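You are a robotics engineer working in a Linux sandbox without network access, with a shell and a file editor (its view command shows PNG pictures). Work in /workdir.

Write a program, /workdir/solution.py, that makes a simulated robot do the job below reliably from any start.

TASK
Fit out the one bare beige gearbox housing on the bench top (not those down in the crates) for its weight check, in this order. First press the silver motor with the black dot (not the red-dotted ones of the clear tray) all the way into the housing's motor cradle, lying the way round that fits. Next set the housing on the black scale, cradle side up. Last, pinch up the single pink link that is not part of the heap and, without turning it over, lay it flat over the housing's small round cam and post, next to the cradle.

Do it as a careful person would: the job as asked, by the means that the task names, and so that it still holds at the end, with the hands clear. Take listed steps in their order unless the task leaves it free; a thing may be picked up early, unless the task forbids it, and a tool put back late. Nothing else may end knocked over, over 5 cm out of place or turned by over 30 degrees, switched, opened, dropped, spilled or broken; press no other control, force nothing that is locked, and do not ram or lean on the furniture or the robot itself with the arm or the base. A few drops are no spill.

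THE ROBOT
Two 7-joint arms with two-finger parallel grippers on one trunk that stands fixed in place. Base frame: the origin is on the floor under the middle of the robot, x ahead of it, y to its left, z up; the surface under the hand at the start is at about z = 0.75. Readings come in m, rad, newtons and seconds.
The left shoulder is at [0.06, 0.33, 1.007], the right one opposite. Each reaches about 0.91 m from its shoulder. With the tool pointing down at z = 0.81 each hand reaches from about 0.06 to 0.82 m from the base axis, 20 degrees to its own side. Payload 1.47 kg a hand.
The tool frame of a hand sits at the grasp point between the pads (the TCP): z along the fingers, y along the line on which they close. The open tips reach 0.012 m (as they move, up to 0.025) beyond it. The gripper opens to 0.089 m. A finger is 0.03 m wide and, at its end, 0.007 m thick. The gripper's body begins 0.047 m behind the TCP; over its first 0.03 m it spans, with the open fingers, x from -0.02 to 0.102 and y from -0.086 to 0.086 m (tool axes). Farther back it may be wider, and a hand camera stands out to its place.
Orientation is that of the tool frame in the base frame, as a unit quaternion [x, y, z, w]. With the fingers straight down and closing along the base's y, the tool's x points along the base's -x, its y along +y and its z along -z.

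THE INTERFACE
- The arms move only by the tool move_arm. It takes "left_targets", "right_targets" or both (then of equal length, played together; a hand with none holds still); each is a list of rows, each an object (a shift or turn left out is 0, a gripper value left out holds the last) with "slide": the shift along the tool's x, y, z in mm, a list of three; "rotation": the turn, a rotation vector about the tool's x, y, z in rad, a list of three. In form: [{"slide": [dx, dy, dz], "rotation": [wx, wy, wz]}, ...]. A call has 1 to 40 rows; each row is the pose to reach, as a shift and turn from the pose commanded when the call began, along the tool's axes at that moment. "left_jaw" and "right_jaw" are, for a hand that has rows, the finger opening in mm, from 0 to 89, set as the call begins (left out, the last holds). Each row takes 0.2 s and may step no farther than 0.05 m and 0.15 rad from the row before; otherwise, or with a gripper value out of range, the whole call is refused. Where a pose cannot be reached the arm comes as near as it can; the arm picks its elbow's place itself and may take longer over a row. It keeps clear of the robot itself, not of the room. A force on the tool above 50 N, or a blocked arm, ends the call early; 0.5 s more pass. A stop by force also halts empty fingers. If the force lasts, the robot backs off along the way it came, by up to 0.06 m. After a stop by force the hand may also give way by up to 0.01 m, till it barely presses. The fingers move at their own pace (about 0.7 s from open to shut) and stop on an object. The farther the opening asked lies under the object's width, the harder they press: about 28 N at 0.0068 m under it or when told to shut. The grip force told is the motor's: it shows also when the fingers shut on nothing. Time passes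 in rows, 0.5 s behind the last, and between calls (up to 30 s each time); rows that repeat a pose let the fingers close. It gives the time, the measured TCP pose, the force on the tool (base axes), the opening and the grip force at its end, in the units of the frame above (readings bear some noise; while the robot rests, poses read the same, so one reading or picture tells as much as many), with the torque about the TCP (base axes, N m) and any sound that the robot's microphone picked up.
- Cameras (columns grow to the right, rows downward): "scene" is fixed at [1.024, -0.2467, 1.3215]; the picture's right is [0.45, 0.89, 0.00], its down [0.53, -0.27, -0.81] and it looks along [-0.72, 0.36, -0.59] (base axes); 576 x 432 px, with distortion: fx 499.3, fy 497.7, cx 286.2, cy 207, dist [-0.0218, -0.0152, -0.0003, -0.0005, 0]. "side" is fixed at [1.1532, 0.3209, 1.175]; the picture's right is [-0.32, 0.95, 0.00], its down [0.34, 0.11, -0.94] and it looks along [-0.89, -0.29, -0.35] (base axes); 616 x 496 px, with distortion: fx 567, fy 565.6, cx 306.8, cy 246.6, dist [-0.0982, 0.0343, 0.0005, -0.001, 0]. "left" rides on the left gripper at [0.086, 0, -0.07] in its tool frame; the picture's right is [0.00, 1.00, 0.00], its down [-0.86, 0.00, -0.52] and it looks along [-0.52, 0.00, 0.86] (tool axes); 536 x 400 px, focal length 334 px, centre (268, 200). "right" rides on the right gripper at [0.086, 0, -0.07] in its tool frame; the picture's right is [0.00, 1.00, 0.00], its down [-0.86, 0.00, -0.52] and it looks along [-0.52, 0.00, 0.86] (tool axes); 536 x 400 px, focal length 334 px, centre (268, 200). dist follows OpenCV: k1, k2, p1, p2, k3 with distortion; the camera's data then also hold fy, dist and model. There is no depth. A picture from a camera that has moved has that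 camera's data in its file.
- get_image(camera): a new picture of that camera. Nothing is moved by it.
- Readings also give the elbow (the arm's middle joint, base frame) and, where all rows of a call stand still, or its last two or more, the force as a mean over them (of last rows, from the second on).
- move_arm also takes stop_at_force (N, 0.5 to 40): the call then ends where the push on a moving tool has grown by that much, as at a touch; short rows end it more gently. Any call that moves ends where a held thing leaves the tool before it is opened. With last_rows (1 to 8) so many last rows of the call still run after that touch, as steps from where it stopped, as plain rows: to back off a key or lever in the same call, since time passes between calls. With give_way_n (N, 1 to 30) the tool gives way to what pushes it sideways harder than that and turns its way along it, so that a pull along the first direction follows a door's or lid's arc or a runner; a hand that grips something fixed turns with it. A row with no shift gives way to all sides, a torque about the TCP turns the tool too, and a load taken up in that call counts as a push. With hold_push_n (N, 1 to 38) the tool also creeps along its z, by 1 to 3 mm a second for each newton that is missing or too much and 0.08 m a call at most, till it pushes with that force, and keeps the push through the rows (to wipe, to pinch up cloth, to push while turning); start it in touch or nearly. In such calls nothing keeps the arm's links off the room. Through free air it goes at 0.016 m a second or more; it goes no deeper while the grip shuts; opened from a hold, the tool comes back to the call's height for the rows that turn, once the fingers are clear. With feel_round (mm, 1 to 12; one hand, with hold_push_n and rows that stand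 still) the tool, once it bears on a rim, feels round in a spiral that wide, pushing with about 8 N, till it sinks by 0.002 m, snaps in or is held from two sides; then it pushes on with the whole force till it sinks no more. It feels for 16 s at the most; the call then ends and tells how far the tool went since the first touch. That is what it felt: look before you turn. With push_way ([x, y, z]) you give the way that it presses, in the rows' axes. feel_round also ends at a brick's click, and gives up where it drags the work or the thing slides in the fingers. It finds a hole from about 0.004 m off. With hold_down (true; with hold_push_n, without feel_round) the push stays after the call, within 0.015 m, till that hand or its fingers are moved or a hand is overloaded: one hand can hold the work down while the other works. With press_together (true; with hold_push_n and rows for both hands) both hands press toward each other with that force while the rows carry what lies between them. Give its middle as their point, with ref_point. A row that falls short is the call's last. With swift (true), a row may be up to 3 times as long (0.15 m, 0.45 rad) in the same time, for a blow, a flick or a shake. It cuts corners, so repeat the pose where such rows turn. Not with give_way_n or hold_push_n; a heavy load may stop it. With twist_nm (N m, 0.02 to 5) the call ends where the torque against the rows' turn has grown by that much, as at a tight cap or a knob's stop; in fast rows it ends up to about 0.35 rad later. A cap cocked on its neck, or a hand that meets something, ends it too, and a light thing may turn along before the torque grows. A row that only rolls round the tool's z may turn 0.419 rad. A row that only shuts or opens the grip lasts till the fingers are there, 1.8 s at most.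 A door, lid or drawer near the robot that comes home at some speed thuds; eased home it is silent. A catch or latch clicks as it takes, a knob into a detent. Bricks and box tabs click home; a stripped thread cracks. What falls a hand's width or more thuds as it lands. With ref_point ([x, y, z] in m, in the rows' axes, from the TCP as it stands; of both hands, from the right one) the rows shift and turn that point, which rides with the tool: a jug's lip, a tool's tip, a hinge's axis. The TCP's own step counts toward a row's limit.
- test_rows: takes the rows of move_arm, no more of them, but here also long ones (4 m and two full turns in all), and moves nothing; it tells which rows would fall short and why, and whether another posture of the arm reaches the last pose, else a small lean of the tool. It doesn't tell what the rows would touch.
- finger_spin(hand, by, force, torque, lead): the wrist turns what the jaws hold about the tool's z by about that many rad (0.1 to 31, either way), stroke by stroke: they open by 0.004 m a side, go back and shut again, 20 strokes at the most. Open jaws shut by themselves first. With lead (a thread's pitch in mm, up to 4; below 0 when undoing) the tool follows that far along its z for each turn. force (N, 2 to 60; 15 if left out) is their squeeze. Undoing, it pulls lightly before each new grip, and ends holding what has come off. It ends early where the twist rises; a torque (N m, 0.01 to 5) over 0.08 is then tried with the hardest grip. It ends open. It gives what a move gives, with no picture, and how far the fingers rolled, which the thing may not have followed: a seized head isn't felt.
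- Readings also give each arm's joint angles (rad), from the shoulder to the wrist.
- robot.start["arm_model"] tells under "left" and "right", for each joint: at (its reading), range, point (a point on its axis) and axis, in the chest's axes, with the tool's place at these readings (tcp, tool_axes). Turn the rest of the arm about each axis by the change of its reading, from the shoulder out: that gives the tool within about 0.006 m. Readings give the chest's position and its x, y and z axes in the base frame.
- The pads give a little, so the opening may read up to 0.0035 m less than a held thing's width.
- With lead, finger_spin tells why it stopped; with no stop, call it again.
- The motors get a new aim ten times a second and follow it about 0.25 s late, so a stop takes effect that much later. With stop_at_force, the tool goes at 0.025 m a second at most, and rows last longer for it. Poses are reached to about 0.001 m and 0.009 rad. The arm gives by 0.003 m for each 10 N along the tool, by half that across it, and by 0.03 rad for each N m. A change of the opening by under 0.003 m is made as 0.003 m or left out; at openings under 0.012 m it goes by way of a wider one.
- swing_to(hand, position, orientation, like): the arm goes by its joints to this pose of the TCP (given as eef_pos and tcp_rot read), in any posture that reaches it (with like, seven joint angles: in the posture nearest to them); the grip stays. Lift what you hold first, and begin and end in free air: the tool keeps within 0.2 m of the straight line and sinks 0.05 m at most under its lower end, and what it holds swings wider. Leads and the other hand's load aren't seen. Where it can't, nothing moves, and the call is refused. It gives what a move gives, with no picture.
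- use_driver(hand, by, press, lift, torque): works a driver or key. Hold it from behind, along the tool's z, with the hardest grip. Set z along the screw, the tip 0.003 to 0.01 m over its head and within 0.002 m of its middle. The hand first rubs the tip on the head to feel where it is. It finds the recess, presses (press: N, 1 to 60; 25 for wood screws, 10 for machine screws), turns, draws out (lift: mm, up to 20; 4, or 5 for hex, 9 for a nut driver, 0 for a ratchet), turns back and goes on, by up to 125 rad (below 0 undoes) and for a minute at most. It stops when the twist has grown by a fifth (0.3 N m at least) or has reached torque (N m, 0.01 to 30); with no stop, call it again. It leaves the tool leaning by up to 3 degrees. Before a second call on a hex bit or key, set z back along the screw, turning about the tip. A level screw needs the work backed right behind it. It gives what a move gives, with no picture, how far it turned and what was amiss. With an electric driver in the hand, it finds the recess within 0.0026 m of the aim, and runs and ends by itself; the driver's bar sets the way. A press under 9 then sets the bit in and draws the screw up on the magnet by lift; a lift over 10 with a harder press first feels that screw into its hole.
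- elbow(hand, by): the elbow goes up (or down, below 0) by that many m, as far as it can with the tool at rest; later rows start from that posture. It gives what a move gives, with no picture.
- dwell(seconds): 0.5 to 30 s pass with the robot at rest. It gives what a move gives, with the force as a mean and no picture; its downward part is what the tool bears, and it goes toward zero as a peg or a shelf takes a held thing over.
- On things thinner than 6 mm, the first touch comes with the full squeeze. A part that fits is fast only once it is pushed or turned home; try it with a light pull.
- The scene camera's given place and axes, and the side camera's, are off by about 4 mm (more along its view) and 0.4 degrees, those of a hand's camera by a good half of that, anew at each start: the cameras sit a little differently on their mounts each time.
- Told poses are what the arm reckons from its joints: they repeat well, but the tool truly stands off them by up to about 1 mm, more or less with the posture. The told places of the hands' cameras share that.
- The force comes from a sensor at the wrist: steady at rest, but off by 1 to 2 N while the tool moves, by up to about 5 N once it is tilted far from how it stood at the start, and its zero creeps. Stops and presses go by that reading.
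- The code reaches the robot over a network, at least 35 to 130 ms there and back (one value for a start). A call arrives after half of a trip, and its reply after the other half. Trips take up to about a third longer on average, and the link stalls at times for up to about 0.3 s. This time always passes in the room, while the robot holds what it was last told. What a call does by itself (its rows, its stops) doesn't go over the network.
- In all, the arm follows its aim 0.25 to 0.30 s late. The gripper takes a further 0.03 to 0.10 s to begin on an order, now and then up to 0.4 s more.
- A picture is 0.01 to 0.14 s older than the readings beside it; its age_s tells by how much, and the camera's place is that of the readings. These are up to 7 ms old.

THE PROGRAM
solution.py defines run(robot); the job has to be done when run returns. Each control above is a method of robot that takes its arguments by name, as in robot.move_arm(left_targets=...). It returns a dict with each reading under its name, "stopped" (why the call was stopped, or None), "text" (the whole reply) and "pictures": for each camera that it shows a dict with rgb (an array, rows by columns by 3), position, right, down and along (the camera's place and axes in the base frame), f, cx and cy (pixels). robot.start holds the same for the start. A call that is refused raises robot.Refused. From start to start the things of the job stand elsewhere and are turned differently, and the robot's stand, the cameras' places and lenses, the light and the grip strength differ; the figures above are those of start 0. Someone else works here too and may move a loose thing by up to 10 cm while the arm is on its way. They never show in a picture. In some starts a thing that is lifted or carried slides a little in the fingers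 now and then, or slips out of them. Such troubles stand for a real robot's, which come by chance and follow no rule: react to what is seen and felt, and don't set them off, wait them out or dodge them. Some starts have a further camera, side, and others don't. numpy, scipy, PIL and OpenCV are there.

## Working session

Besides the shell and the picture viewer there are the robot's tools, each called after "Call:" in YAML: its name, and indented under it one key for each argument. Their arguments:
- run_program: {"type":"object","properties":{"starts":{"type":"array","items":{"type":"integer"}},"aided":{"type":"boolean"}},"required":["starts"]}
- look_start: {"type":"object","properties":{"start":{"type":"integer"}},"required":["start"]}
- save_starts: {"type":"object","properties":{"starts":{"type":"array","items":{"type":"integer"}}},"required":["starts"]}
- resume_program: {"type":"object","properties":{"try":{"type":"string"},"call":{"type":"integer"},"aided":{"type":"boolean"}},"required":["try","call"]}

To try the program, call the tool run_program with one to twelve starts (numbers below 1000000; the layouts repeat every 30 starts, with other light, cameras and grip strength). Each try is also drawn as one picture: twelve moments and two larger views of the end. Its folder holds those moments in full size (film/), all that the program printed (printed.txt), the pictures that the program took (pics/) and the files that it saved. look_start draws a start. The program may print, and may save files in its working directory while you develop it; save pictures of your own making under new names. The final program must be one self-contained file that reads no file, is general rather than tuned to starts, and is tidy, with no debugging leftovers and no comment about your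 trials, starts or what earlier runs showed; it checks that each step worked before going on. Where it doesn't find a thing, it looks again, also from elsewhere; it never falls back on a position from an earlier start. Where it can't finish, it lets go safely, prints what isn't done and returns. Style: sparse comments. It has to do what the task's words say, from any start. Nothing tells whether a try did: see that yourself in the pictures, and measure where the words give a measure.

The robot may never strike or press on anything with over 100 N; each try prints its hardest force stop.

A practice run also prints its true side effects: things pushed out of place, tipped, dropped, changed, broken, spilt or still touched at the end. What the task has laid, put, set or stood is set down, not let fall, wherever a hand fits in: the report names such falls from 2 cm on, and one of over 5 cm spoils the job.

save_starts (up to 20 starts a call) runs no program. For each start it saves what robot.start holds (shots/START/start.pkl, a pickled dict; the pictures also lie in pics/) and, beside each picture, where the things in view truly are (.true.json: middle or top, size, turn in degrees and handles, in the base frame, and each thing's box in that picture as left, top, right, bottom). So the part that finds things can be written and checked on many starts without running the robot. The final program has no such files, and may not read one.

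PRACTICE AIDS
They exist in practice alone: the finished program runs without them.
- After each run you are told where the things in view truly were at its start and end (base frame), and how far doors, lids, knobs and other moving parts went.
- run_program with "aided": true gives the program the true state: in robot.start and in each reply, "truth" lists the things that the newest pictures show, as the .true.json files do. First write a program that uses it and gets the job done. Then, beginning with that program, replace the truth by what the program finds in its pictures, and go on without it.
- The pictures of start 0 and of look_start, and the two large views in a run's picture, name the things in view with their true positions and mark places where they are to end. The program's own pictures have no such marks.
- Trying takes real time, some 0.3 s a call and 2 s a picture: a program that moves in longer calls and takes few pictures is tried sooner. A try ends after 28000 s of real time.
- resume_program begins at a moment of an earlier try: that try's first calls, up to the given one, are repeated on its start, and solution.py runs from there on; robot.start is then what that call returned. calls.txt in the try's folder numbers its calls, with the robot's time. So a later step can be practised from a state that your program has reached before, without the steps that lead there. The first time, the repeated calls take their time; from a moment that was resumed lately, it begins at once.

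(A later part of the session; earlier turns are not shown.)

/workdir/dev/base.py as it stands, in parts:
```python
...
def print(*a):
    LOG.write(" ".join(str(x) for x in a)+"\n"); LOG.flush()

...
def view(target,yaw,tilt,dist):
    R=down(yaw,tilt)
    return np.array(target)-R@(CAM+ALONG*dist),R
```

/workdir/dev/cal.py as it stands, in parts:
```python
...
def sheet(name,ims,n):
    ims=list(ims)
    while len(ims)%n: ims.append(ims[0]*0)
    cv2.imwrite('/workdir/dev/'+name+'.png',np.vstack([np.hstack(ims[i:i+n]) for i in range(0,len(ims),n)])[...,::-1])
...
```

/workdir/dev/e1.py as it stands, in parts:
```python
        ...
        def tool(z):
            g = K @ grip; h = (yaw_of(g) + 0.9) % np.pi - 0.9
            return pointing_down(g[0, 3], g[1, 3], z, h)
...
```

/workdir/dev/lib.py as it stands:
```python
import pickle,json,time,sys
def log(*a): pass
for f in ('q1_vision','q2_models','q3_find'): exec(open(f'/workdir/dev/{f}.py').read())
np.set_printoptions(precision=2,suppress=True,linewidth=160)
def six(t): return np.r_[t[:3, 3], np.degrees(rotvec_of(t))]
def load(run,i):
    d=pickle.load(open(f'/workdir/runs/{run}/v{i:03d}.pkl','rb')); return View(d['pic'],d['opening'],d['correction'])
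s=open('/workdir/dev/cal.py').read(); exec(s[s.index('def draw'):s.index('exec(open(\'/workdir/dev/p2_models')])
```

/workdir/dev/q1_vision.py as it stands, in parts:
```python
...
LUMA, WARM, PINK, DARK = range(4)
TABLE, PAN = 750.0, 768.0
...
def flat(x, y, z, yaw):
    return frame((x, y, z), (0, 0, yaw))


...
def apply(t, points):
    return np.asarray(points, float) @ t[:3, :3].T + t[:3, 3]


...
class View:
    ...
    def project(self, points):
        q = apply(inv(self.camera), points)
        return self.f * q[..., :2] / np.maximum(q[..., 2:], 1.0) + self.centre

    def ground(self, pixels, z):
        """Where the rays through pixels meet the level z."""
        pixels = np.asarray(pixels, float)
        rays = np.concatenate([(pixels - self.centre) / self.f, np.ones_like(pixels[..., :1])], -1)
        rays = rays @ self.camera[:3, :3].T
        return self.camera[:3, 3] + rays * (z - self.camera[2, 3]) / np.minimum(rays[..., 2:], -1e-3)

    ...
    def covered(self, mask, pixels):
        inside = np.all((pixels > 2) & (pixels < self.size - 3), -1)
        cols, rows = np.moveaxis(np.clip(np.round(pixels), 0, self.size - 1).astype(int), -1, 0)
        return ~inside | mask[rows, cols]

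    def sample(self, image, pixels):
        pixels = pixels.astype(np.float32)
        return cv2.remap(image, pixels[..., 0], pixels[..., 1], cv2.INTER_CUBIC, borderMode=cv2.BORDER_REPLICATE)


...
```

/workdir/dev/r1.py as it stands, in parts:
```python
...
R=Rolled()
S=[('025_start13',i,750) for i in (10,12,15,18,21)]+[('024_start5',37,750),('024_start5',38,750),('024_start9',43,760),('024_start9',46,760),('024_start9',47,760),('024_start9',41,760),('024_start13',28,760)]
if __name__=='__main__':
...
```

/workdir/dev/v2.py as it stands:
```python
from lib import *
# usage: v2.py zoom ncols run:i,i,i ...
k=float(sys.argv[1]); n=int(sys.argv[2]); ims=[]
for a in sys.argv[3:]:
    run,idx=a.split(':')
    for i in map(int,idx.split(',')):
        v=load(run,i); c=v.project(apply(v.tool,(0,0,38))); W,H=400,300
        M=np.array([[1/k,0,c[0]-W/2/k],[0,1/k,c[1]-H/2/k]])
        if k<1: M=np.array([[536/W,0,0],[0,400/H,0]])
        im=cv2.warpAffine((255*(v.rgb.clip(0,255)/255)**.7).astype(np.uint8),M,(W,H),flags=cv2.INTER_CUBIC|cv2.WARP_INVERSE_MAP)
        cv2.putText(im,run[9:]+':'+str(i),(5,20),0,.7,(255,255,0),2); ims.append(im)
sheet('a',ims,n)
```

```bash
cd /workdir/runs; for r in 026_start13 026_start12 026_start14; do echo == $r; grep -E "RES|look" $r/log.txt | grep -v "RES ins \|calibr" | awk '/^look/{l=$2; next} {print "v" l, $0}' | cut -c1-170; done
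```

```text
== 026_start13
v3 RES scale [576.27 -70.51 749.71  -0.06   0.07   0.  ]
v6 RES found housing [390.69 179.48 750.     0.     0.   -58.95] 0.00
v7 RES seated? motor [-0.03 -0.02 -4.5  11.25 -3.01  2.14] 0.27
v7 RES seated? link [ 1.52 -0.23  0.    0.01 -0.   -3.41] 0.03
v7 RES inspect [390.84 179.84 749.23  -0.02  -0.01 -58.94] dict_values([False, np.False_, False])
v8 RES found motor [442.37  80.3  750.     0.     0.    90.63] 0.00
v10 RES picked motor 36.40 23.20 [-0.26 -0.16 -0.57 -0.   -0.01 -0.02] 0.91
v12 RES FAULT ('motor', 32) [30.8  -5.88 22.48 -0.05  0.02 32.79]
v13 RES TROUBLE the motor left the fingers
v14 RES found motor [426.03 184.1  766.75   8.3   38.04 -42.05] 38.02
v14 RES take off motor [ 14.5   32.35  17.52 -11.24  36.45  14.69] [np.float64(767.7279067355581), np.float64(770.2779059726187)] 36.40
v14 RES pinched 36.80 24.40 18.90
v15 RES found motor [448.74 144.86 750.     0.     0.   -42.75] 0.00
v16 RES seated? motor [-0.02  0.   -4.82 10.37 -3.62  2.07] 0.26
v16 RES seated? link [ 1.64  2.14 -0.    0.    0.    2.57] 0.05
v16 RES inspect [391.02 179.64 749.16  -0.06   0.01 -59.37] dict_values([False, np.False_, False])
v18 RES picked motor 36.40 27.90 [-0.91 -0.17 -0.46  0.01 -0.01 -0.57] 1.00
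v30 RES seated? motor [ 0.01 -0.02  1.09  0.58  0.26 -0.15] 0.86
v30 RES seated? link [ 0.15 -1.48  0.    0.    0.   -0.4 ] 0.05
v30 RES inspect [391.11 179.43 749.29  -0.02   0.01 -59.5 ] dict_values([False, np.False_, False])
v32 RES seated? motor [ 0.   -0.01 -0.16  0.31  0.1   0.24] 0.89
v32 RES seated? link [-0.1   1.18 -0.   -0.01  0.01 13.05] 0.04
v32 RES inspect [390.19 179.3  749.45  -0.03  -0.04 -59.65] dict_values([np.True_, np.False_, False])
v33 RES scale [576.34 -70.88 749.74   0.01   0.04   0.03]
v35 RES picked housing 52.00 23.00 [-0.13  0.91  0.21 -0.13  0.    0.03] 0.78
v37 RES FAULT ('housing', 100) [ 75.83 -65.1    9.83  -0.15   0.12  36.58]
v38 RES TROUBLE the housing left the fingers
v39 RES found housing [ 500.32   -5.83  768.     -0.     -0.   -143.76] 0.00
v40 RES seated? motor [-0.   -0.01 -0.36  0.15 -0.28 -0.01] 0.96
v40 RES seated? link [ 0.09  1.68  0.   -0.   -0.   -0.31] 0.06
v40 RES inspect [ 500.27   -6.36  767.89    0.02   -0.14 -143.7 ] dict_values([np.True_, np.False_, False])
v41 RES scale [576.52 -70.6  749.54  -0.03   0.03   0.  ]
v43 RES picked housing 52.00 22.70 [-0.13 -0.   -0.24  0.08 -0.02 -0.12] 0.77
v46 RES seated? motor [ 0.    0.   -0.42  0.46 -0.02  0.49] 0.88
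v46 RES seated? link [ 1.32 -1.04 -0.    0.   -0.    4.77] 0.04
v46 RES inspect [ 576.85  -70.29  768.35   -0.02   -0.17 -179.93] dict_values([np.True_, np.True_, False])
v47 RES found link [333.42  28.18 750.     0.     0.    97.72] 0.00
v49 RES picked link 29.20 22.50 [ 0.68 -0.18 -0.   -0.   -0.    0.38] 0.84
v52 RES FAULT ('link', 30) [ 26.56 -14.7   10.9   -0.26  -0.05  -8.73]
v53 RES TROUBLE the link left the fingers
v54 RES found link [538.32 -76.34 768.     0.     0.   173.89] 0.00
v54 RES slide link [538.32 -76.34 768.     0.     0.   173.89] [-33.96  -2.42   0.  ]
v55 RES found link [505.91 -79.14 768.     0.     0.   172.53] 0.00
v56 RES seated? motor [ 0.01  0.   -0.53  0.1  -0.09  0.26] 0.84
v56 RES seated? link [ 1.92 -1.84 -0.    0.   -0.01  7.22] 0.05
v56 RES inspect [ 576.6   -70.29  768.35   -0.03   -0.15 -179.89] dict_values([np.True_, np.True_, False])
v58 RES picked link 29.20 23.90 [ 0.5   0.49  0.    0.    0.   -0.22] 0.75
v78 RES seated? motor [ 0.    0.   -0.41 -0.01  0.04  0.38] 0.86
v78 RES seated? link [-0.11  0.68  0.    0.13 -0.09 -0.15] 0.77
v78 RES inspect [ 576.45  -70.76  767.71   -0.     -0.07 -179.82] dict_values([np.True_, np.True_, np.True_])
== 026_start12
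v3 RES scale [ 627.91 -119.12  749.85    0.02   -0.04   -0.14]
v6 RES found housing [404.02 118.35 750.     0.     0.   126.02] 0.00
v7 RES seated? motor [-0.01 -0.01 -0.24  5.93 -0.23  0.14] 0.36
v7 RES seated? link [ 0.97  1.93  0.   -0.01 -0.01  3.99] 0.07
v7 RES inspect [403.49 118.3  749.07   0.01  -0.03 125.99] dict_values([False, np.False_, False])
v8 RES found motor [493.52  29.5  750.     0.     0.    89.85] 0.00
v10 RES picked motor 36.50 22.60 [ 0.13 -0.21 -0.38  0.   -0.   -0.22] 0.90
v11 RES FAULT ('motor', 2) [-1.93 -0.65 22.75 -0.18  0.07  0.04]
v12 RES TROUBLE the motor left the fingers
v13 RES found motor [376.45  90.24 753.25  30.54  -8.94 120.64] 26.13
v13 RES take off motor [ -6.82  38.36   4.19   4.86 -25.66  -2.78] [np.float64(767.5661177751997), np.float64(770.1161170122602)] 36.40
v13 RES pinched 34.80 27.10 19.36
v14 RES found motor [338.98  45.66 750.     0.     0.   125.62] 0.00
v15 RES seated? motor [-0.   -0.01 -0.49  6.23 -0.21  0.66] 0.35
v15 RES seated? link [ 1.25  0.5   0.   -0.    0.02 -8.08] 0.08
v15 RES inspect [400.83 117.23 748.75   0.04   0.04 126.13] dict_values([False, np.False_, False])
v17 RES picked motor 36.50 22.30 [ 0.23 -0.21 -0.7   0.    0.01 -0.68] 0.98
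v25 RES seated? motor [-0.01  0.    0.89  0.01  0.15  0.62] 0.91
v25 RES seated? link [ 1.31 -0.24  0.    0.    0.02 -8.64] 0.05
v25 RES inspect [398.83 115.57 748.93  -0.03  -0.02 126.22] dict_values([False, np.False_, False])
v27 RES seated? motor [-0.01  0.   -0.27 -0.19  0.11  0.62] 0.88
v27 RES seated? link [ 2.75 -0.18  0.   -0.01  0.    4.47] 0.05
v27 RES inspect [399.56 115.48 748.77  -0.02  -0.04 126.3 ] dict_values([np.True_, np.False_, False])
v28 RES scale [ 627.7  -119.12  749.67    0.03   -0.01   -0.1 ]
v30 RES picked housing 52.10 23.30 [-0.13  0.01 -0.07  0.03 -0.03 -0.31] 0.78
v31 RES FAULT ('housing', 120) [ 92.8  -76.62  10.05   0.03  -0.07 -19.55]
v32 RES TROUBLE the housing left the fingers
v33 RES found housing [518.3  -39.65 758.16 -27.57   6.33 151.36] 20.62
v33 RES slide housing [518.3  -39.65 758.16 -27.57   6.33 151.36] [-56.7   44.07  -0.  ]
v34 RES found housing [518.86 -39.39 758.15 -27.1    6.5  149.09] 20.53
v34 RES slide housing [518.86 -39.39 758.15 -27.1    6.5  149.09] [-57.41  43.7   -0.  ]
v35 RES found housing [519.82 -37.03 758.11 -27.01   6.79 149.88] 20.44
v35 RES slide housing [519.82 -37.03 758.11 -27.01   6.79 149.88] [-58.72  40.65  -0.  ]
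v36 RES found housing [521.39 -37.51 758.27 -26.47   6.83 148.4 ] 20.20
v36 RES slide housing [521.39 -37.51 758.27 -26.47   6.83 148.4 ] [-60.63  41.19  -0.  ]
v37 RES found housing [523.   -38.03 758.06 -27.07   7.24 147.21] 20.81
v37 RES slide housing [523.   -38.03 758.06 -27.07   7.24 147.21] [-62.59  41.76  -0.  ]
v39 RES found housing [521.43 -36.22 758.57 -23.01   5.58 148.34] 17.52
v40 RES seated? motor [-0.    0.   -0.23 -0.01  0.56  0.3 ] 0.87
v40 RES seated? link [ 1.91 -0.6   0.   -0.01  0.   -1.23] 0.02
v40 RES inspect [522.37 -36.83 759.02 -27.21   6.94 147.65] dict_values([np.True_, np.False_, False])
v41 RES scale [ 627.91 -119.15  749.67    0.03   -0.03   -0.16]
v42 RES slide housing [522.23 -36.94 759.13 -27.62   7.05 147.56] [-61.69  40.41  -0.  ]
v42 RES TROUBLE the housing lay askew
v43 RES found housing [522.5  -37.17 758.1  -26.59   7.6  146.16] 20.63
v43 RES slide housing [522.5  -37.17 758.1  -26.59   7.6  146.16] [-62.01  40.69  -0.  ]
v44 RES found housing [523.82 -37.27 758.33 -26.69   7.48 145.75] 20.71
v44 RES slide housing [523.82 -37.27 758.33 -26.69   7.48 145.75] [-63.64  40.75  -0.  ]
v45 RES found housing [523.96 -35.53 758.35 -26.18   7.47 146.03] 20.32
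v45 RES slide housing [523.96 -35.53 758.35 -26.18   7.47 146.03] [-63.89  38.54  -0.  ]
v46 RES found housing [525.24 -37.15 757.96 -26.22   7.46 145.36] 20.41
v46 RES slide housing [525.24 -37.15 757.96 -26.22   7.46 145.36] [-65.39  40.54  -0.  ]
v47 RES found housing [525.36 -36.81 758.18 -26.41   7.79 144.66] 20.67
v47 RES slide housing [525.36 -36.81 758.18 -26.41   7.79 144.66] [-65.55  40.1   -0.  ]
v49 RES found housing [525.16 -35.47 757.16 -27.9    9.86 145.5 ] 22.12
v50 RES seated? motor [ 0.    0.   -0.28 -0.11  0.4   0.11] 0.89
v50 RES seated? link [ 1.73 -0.77  0.   -0.01  0.01 -1.07] 0.02
v50 RES inspect [524.92 -35.01 759.13 -27.03   7.44 145.75] dict_values([np.True_, np.False_, False])
v51 RES scale [ 627.2  -119.1   749.85   -0.     -0.07   -0.14]
v53 RES found housing [524.98 -35.3  757.26 -26.11   8.81 146.  ] 20.57
v54 RES slide housing [525.06 -35.17 758.86 -27.28   7.51 145.63] [-65.26  38.03  -0.  ]
v54 RES TROUBLE the housing lay askew
v55 RES found housing [524.7  -34.69 758.16 -26.13   7.75 144.94] 20.44
v55 RES slide housing [524.7  -34.69 758.16 -26.13   7.75 144.94] [-64.83  37.43  -0.  ]
v56 RES found housing [526.22 -35.23 758.44 -26.59   7.92 144.06] 20.88
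v56 RES slide housing [526.22 -35.23 758.44 -26.59   7.92 144.06] [-66.68  38.05  -0.  ]
v57 RES found housing [523.89 -34.6  758.2  -26.29   7.72 144.35] 20.60
v57 RES slide housing [523.89 -34.6  758.2  -26.29   7.72 144.35] [-63.84  37.35  -0.  ]
v58 RES found housing [525.1  -35.27 758.39 -25.64   7.99 142.77] 20.33
v58 RES slide housing [525.1  -35.27 758.39 -25.64   7.99 142.77] [-65.3   38.15  -0.  ]
v59 RES found housing [525.75 -35.69 758.44 -26.03   7.66 144.19] 20.41
v59 RES slide housing [525.75 -35.69 758.44 -26.03   7.66 144.19] [-66.08  38.65  -0.  ]
== 026_start14
v3 RES scale [577.17 -68.17 750.42   0.01  -0.    -0.03]
v6 RES found housing [ 358.62  223.05  750.     -0.     -0.   -143.31] 0.00
v7 RES seated? motor [-0.01 -0.02 -2.7   6.42 -2.71  1.26] 0.18
v7 RES seated? link [-0.3  -2.25  0.    0.   -0.   -1.07] 0.03
v7 RES inspect [ 358.19  222.51  749.03   -0.06    0.16 -143.26] dict_values([False, np.False_, False])
v8 RES found motor [442.85  81.3  750.     0.     0.    90.55] 0.00
v10 RES picked motor 36.50 23.10 [-0.57 -0.22  0.31  0.   -0.02  0.01] 0.93
v12 RES TROUBLE the motor left the fingers
```

```bash
cd /workdir/runs; grep -n -B8 -A12 "TROUBLE" 026_start14/log.txt | cut -c1-200; grep -A8 "RES slide" 026_start12/log.txt | head -12 | cut -c1-220; grep -A8 "RES slide" 026_start12/log.txt | tail -10| cut -c1-220; cd ../dev; python v2.py 0.5 3 026_start14:11,12,13 026_start12:33,42,60
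```

```text
46-look 10 left
47-RES picked motor 36.50 23.10 [-0.57 -0.22  0.31  0.   -0.02  0.01] 0.93
48-step left [429.2 125.4 784.6] -46 jaw None 36.50 22.90 -0.30 
49-look 11 left
50-hold [ 0.06  0.   -0.    0.   -0.01  0.47] 1.00
51-step left [417.2 160.4 803. ] -10 jaw None 27.50 0.00 -0.40 stopped in row 11 (left hand): the held thing left the tool; the commanded pose is now the
52-look 12 left
53-hold [ 0.18 -1.31  0.    0.    0.    0.78] 0.12
54:RES TROUBLE the motor left the fingers
55-step left [417.5 160.3 832.9] -11 jaw None 27.50 0.00 -0.10 
56-step left [416.8 160.9 875.4] -11 jaw None 27.50 0.00 -0.40 
57-step left [366.1 160.5 874.4] 0 jaw 89 88.80 0.10 -0.10 
58-step left [366.  160.4 865.7] 0 jaw 89 88.80 0.10 0.30 
59-look 13 left
60-spot motor [0.42 0.41 0.38 0.38 0.38 0.37 0.37 0.37 0.35 0.35 0.34 0.34 0.33 0.32 0.31 0.31 0.3  0.3  0.29 0.29 0.28 0.28 0.28 0.28 0.27 0.27 0.27 0.26 0.26 0.25 0.25 0.24 0.24 0.24 0.24 0.23 0.23 
61- 0.22 0.2  0.2  0.2  0.17 0.17 0.13]
62-step left [365.5 160.3 965.3] 0 jaw 89 88.80 0.10 0.20 
63-look 14 left
64-spot motor [0.49 0.48 0.47 0.46 0.45 0.45 0.44 0.42 0.41 0.39 0.39 0.39 0.38 0.38 0.38 0.37 0.37 0.37 0.36 0.36 0.36 0.36 0.35 0.35 0.34 0.34 0.33 0.33 0.33 0.33 0.32 0.32 0.32 0.32 0.32 0.31 0.31 
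65- 0.3  0.29 0.28]
66-step left [362.7 149.8 985.1] -1 jaw 89 88.80 0.00 -0.10 
RES slide housing [518.3  -39.65 758.16 -27.57   6.33 151.36] [-56.7   44.07  -0.  ]
step right [513.6 -29.6 798.7] -38 jaw None 0.00 22.70 0.60 stopped in row 21 (right hand): the force on the tool changed by as much as was asked; the
step right [460.8  12.7 774.5] -38 jaw None 0.00 22.30 8.00 
step right [456.   13.7 796.1] -38 jaw None 0.00 22.20 -0.20 
step right [455.8  14.  875.7] -38 jaw None 0.00 23.10 -0.40 
step right [419.   -2.9 874.7] 0 jaw 89 88.70 0.00 -0.20 
step right [417.9  -1.9 865.3] 0 jaw 89 88.70 0.00 0.10 
look 34 right
spot housing [0.3  0.2  0.19 0.19 0.18 0.16 0.12 0.12 0.11 0.1 ]
--
RES slide housing [518.86 -39.39 758.15 -27.1    6.5  149.09] [-57.41  43.7   -0.  ]
step right [513.7 -28.8 798.4] -37 jaw None 0.00 22.90 0.40 stopped in row 22 (right hand): the force on the tool changed by as much as was asked; the
--
RES slide housing [525.75 -35.69 758.44 -26.03   7.66 144.19] [-66.08  38.65  -0.  ]
step right [521.  -27.4 798.1] -30 jaw None 0.00 23.10 0.60 stopped in row 22 (right hand): the force on the tool changed by as much as was asked; the
step right [459.6  10.3 774.6] -30 jaw None 0.00 22.40 8.70 
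step right [454.8  11.8 796.3] -30 jaw None 0.00 23.10 -0.20 
step right [453.9  11.  874.6] -30 jaw None 0.00 23.00 -0.80 
step right [476.9   1.1 875.2] 56 jaw 68.00 68.00 0.10 0.00 
step right [476.4   2.6 804. ] 56 jaw 68.00 70.90 1.10 2.60 
look 60 right
follow housing [469.2   -1.6  749.94  -0.     0.   146.38] 0.05
```

View /workdir/dev/a.png

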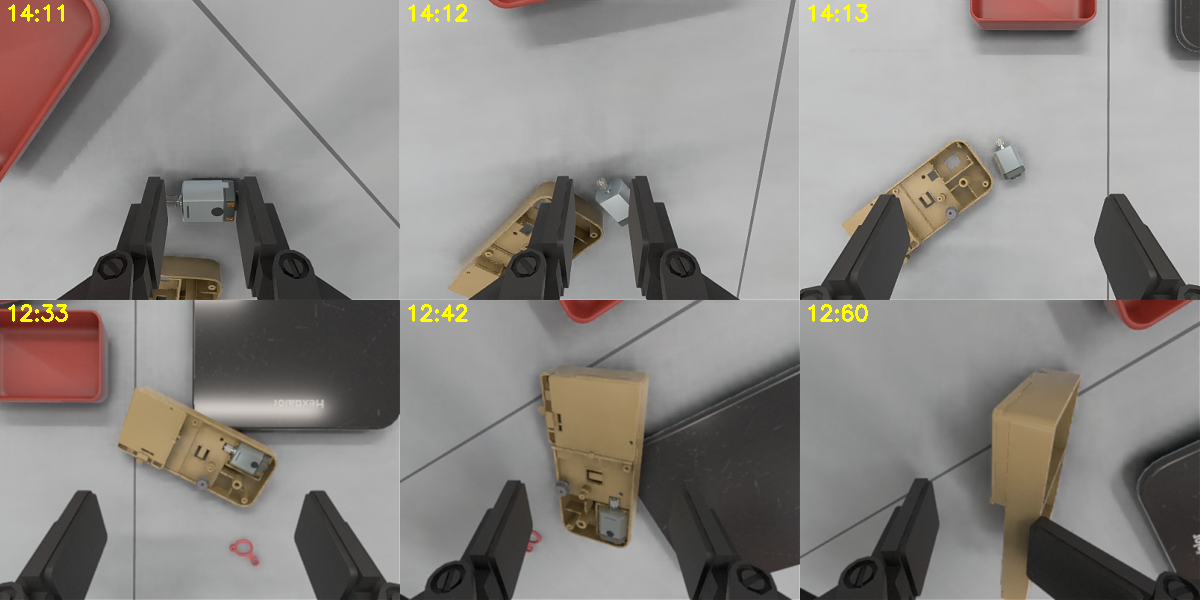

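```bash
cd /workdir/dev; cat r1.py | head -40; cat > r2.py <<'EOF'
from lib import *
S=[('026_start14',13,(396,155)),('026_start14',14,(396,155)),('026_start14',12,(396,155))]+[('025_start13',i,(420,-10)) for i in (10,12,15,18,21)]+[('024_start5',i,None) for i in (37,38)]+[('024_start9',i,None) for i in (41,43,46,47)]
ims=[]
for run,i,c in S:
    v=load(run,i)
    if c is None: c=v.tool[:2,3]
    g=np.stack(np.meshgrid(c[0]+np.arange(-36,36,.3),c[1]-np.arange(-36,36,.3),760.),-1)[:,:,0]
    im=v.sample(v.rgb,v.project(g)).clip(0,255).astype(np.uint8); cv2.putText(im,run[9:]+':'+str(i),(5,15),0,.5,(255,255,0),1); ims.append(im)
sheet('a',ims,5)
EOF
python r2.py
```

```text
from lib import *
def hoop(y,side,signed=True,channel=DARK,r=8.7,span=50):
    a=np.radians(np.arange(-span,span+1,10.))
    out=np.stack([np.sin(a),0*a,np.cos(a)],-1)
    return edges((0,y,8.7)+r*out,np.cross((0,1,0),out),(0,side,0),channel,signed)
def build(x,arg=None):
    y1,y2,y3,y4,w,pw=x
    return Model([hoop(y1,1),hoop(y2,-1),hoop(y3,1,False),y_edge(y4,-2,2,9.5,1,channel=DARK),
      *[rows for s in (-1,1) for rows in (x_edge(w*s,12,14.5,8.7,-s,channel=DARK,pitch=.8),x_edge(pw*s,-18,-13,8.7,-s,channel=DARK,pitch=.8),x_edge(w*s,-7,8,8.7,-s,channel=DARK,pitch=3))]])
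x=[10.2,15.3,-8.7,-18.4,9.5,2.5]
class Rolled(Motor):
    top=14.; model=build(x); sure=0.
    def genuine(self,v,p): return True
R=Rolled()
S=[('025_start13',i,750) for i in (10,12,15,18,21)]+[('024_start5',37,750),('024_start5',38,750),('024_start9',43,760),('024_start9',46,760),('024_start9',47,760),('024_start9',41,760),('024_start13',28,760)]
if __name__=='__main__':
    ims=[]
    for run,i,z in S:
        v=load(run,i)
        F=[R.fit(v,flat(a,b,z,c),(5,5,3,.002 if z==750 else .3,.002,.3),reaches=(5,3,2,1.5,1.5)) for a,b,c in sweep(v,R.model,z+R.top,R.cell,R.turns,R.tries)]
        o=np.argsort([-f[1] for f in F]); p=F[o[0]][0]
        print(run,i,six(p),np.array([F[k][1] for k in o[:6]]),o[:3])
        ims.append(draw(v,R.model,p,k=2.5,half=(80,60)))
    sheet('a',ims,4)
```

View /workdir/dev/a.png

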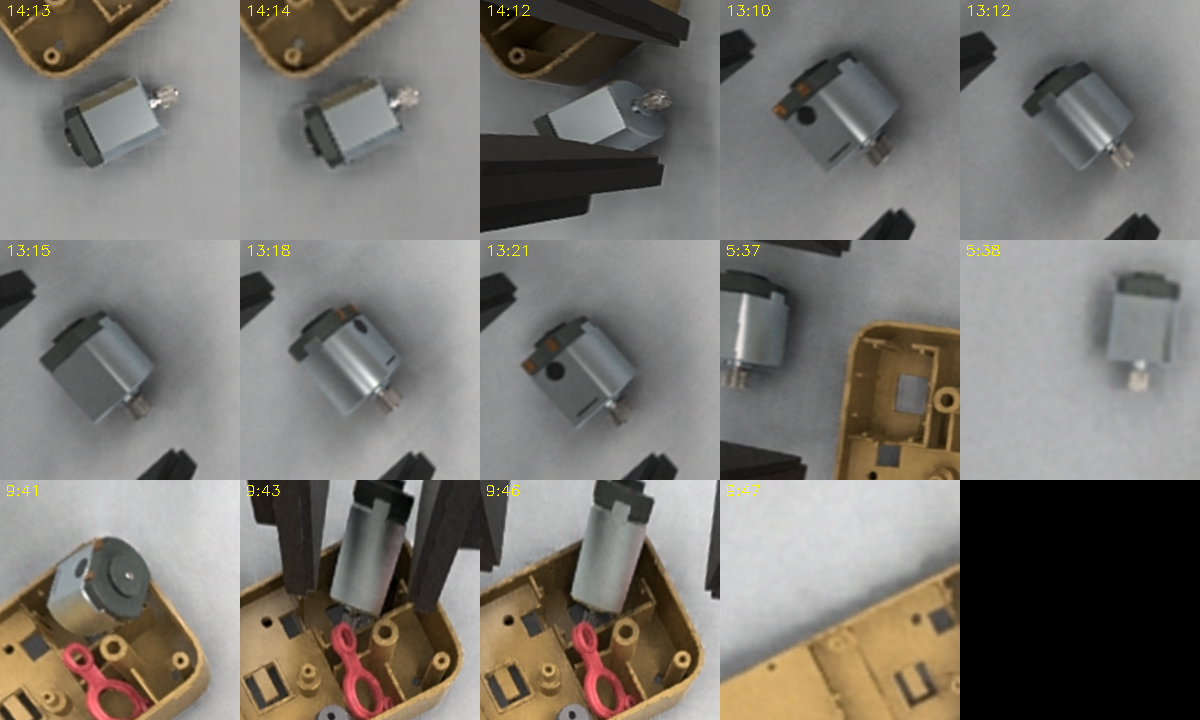

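```bash
cd /workdir/dev; cat > r3.py <<'EOF'
from lib import *
def tumbled(view, near, z=TABLE + 12, verbose=False):
    span = np.arange(-110, 110, 1.0)
    best = (-9, None, None)
    luma = np.log(view.channels[LUMA].clip(5))
    blue = (-view.channels[WARM] / (view.channels[LUMA] + 10)).astype(np.float32)
    rough = np.abs(luma - cv2.GaussianBlur(luma, (0, 0), 2))
    for yaw in np.radians(np.arange(0, 360, 6)):
        pose = flat(near[0], near[1], z, yaw)
        points = apply(pose, np.stack(np.meshgrid(span, span, 0), -1)[:, :, 0])
        pixels = view.project(points)
        hidden = view.covered(view.fingers, pixels).astype(np.float32)
        l, b, r = (view.sample(im, pixels) for im in (luma, blue, rough))
        def patch(im, x, y, w, h):
            return np.roll(cv2.blur(im, (w, h)), (-y, -x), (0, 1))
        cap = np.max([patch(l, x, 13, 5, 3) for x in (-5, 0, 5)], 0)
        can = np.array([patch(l, x, 6, 5, 5) for x in (-4, 4)]).mean(0)
        past = patch(l, 0, 20, 13, 3)
        f = [np.clip(can - cap, 0, 0.8), np.clip(past - cap, 0, 0.5), np.clip(patch(b, 0, 1, 13, 15), 0, 0.08) / 0.08, np.clip(patch(r, 0, -14, 5, 7) / 0.1, 0, 1),
             np.abs(patch(b, 0, 13, 13, 3)) < 0.25, patch(hidden, 0, 0, 15, 37) < 0.1]
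        score = np.prod(f, 0)
        k = np.unravel_index(score.argmax(), score.shape)
        if score[k] > best[0]: best = (score[k], flat(*points[k][:2], z - 12, yaw), np.array([g[k] for g in f]))
    return best
if __name__ == '__main__':
    S=[('026_start14',13,(416,160)),('026_start14',14,(416,160)),('026_start14',15,(416,160))]+[('025_start13',i,(420,-10)) for i in (10,12,15,18,21)]+[('024_start5',i,None) for i in (37,38)]+[('024_start9',i,None) for i in (41,46,47)]+[('026_start13',i,None) for i in (14,15,6,39,54)]+[('026_start12',i,None) for i in (13,14)]
    ims=[]
    for run,i,c in S:
        v=load(run,i)
        if c is None: c=v.ground(v.centre,750)[:2]
        t=time.time(); s,p,f=tumbled(v,c); print(run,i,round(s,3),six(p),f,round(time.time()-t,1))
        g=apply(p,np.stack(np.meshgrid(np.arange(-36,36,.3),-np.arange(-36,36,.3),12.),-1)[:,:,0])
        im=v.sample(v.rgb,v.project(g)).clip(0,255).astype(np.uint8); cv2.putText(im,run[9:]+':'+str(i)+' %.2f'%s,(5,15),0,.5,(255,255,0),1)
        cv2.rectangle(im,(87,58),(153,182),(0,255,0),1); ims.append(im)
    sheet('a',ims,5)
EOF
python r3.py
```

```text
026_start14 13 0.145 [394.77 154.15 750.     0.     0.   108.  ] [0.63 0.5  0.46 1.   1.   1.  ] 0.4
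026_start14 14 0.149 [394.9  153.47 750.     0.     0.   102.  ] [0.7  0.5  0.42 1.   1.   1.  ] 0.4
026_start14 15 0.147 [394.77 154.15 750.     0.     0.   108.  ] [0.72 0.5  0.41 1.   1.   1.  ] 0.4
025_start13 10 0.243 [425.3   -3.68 750.     0.     0.    36.  ] [0.8  0.5  0.62 0.98 1.   1.  ] 0.4
025_start13 12 0.233 [425.2  -7.  750.    0.    0.   30. ] [0.69 0.5  0.67 1.   1.   1.  ] 0.4
025_start13 15 0.191 [418.02  -8.97 750.     0.     0.    36.  ] [0.61 0.5  0.63 1.   1.   1.  ] 0.4
025_start13 18 0.173 [421.23  -8.13 750.     0.     0.    30.  ] [0.55 0.5  0.66 0.96 1.   1.  ] 0.4
025_start13 21 0.181 [418.38 -11.18 750.     0.     0.    36.  ] [0.66 0.5  0.58 0.95 1.   1.  ] 0.4
024_start5 37 0.206 [416.51 207.12 750.     0.     0.   -18.  ] [0.8  0.5  0.51 1.   1.   1.  ] 0.4
024_start5 38 0.124 [404.37 208.93 750.     0.     0.    -6.  ] [0.53 0.5  0.47 1.   1.   1.  ] 0.4
024_start9 41 0.004 [507.1  283.74 750.     0.     0.   -78.  ] [0.8  0.5  0.16 0.06 1.   1.  ] 0.4
024_start9 46 0.052 [420.84 199.07 750.     0.     0.   -30.  ] [0.76 0.5  0.14 1.   1.   1.  ] 0.3
024_start9 47 0.003 [300.27 153.55 750.     0.     0.    78.  ] [0.8  0.5  0.08 0.1  1.   1.  ] 0.3
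026_start13 14 0.056 [433.14 187.2  750.     0.     0.   -42.  ] [0.38 0.5  0.3  1.   1.   1.  ] 0.4
026_start13 15 0.13 [448.82 143.53 750.     0.     0.   -42.  ] [0.8  0.5  0.32 1.   1.   1.  ] 0.4
026_start13 6 0.005 [304.63 177.16 750.     0.     0.    72.  ] [0.8  0.45 0.07 0.2  1.   1.  ] 0.4
026_start13 39 0.009 [ 478.37 -116.93  750.     -0.     -0.   -162.  ] [0.8  0.5  0.08 0.29 1.   1.  ] 0.4
026_start13 54 0.105 [ 601.02 -111.38  750.      0.      0.     -6.  ] [0.8  0.49 0.27 1.   1.   1.  ] 0.4
026_start12 13 0.064 [383.28  78.76 750.     0.     0.   126.  ] [0.4  0.5  0.32 1.   1.   1.  ] 0.4
026_start12 14 0.103 [336.21  45.76 750.     0.     0.   120.  ] [0.53 0.5  0.39 1.   1.   1.  ] 0.4
```

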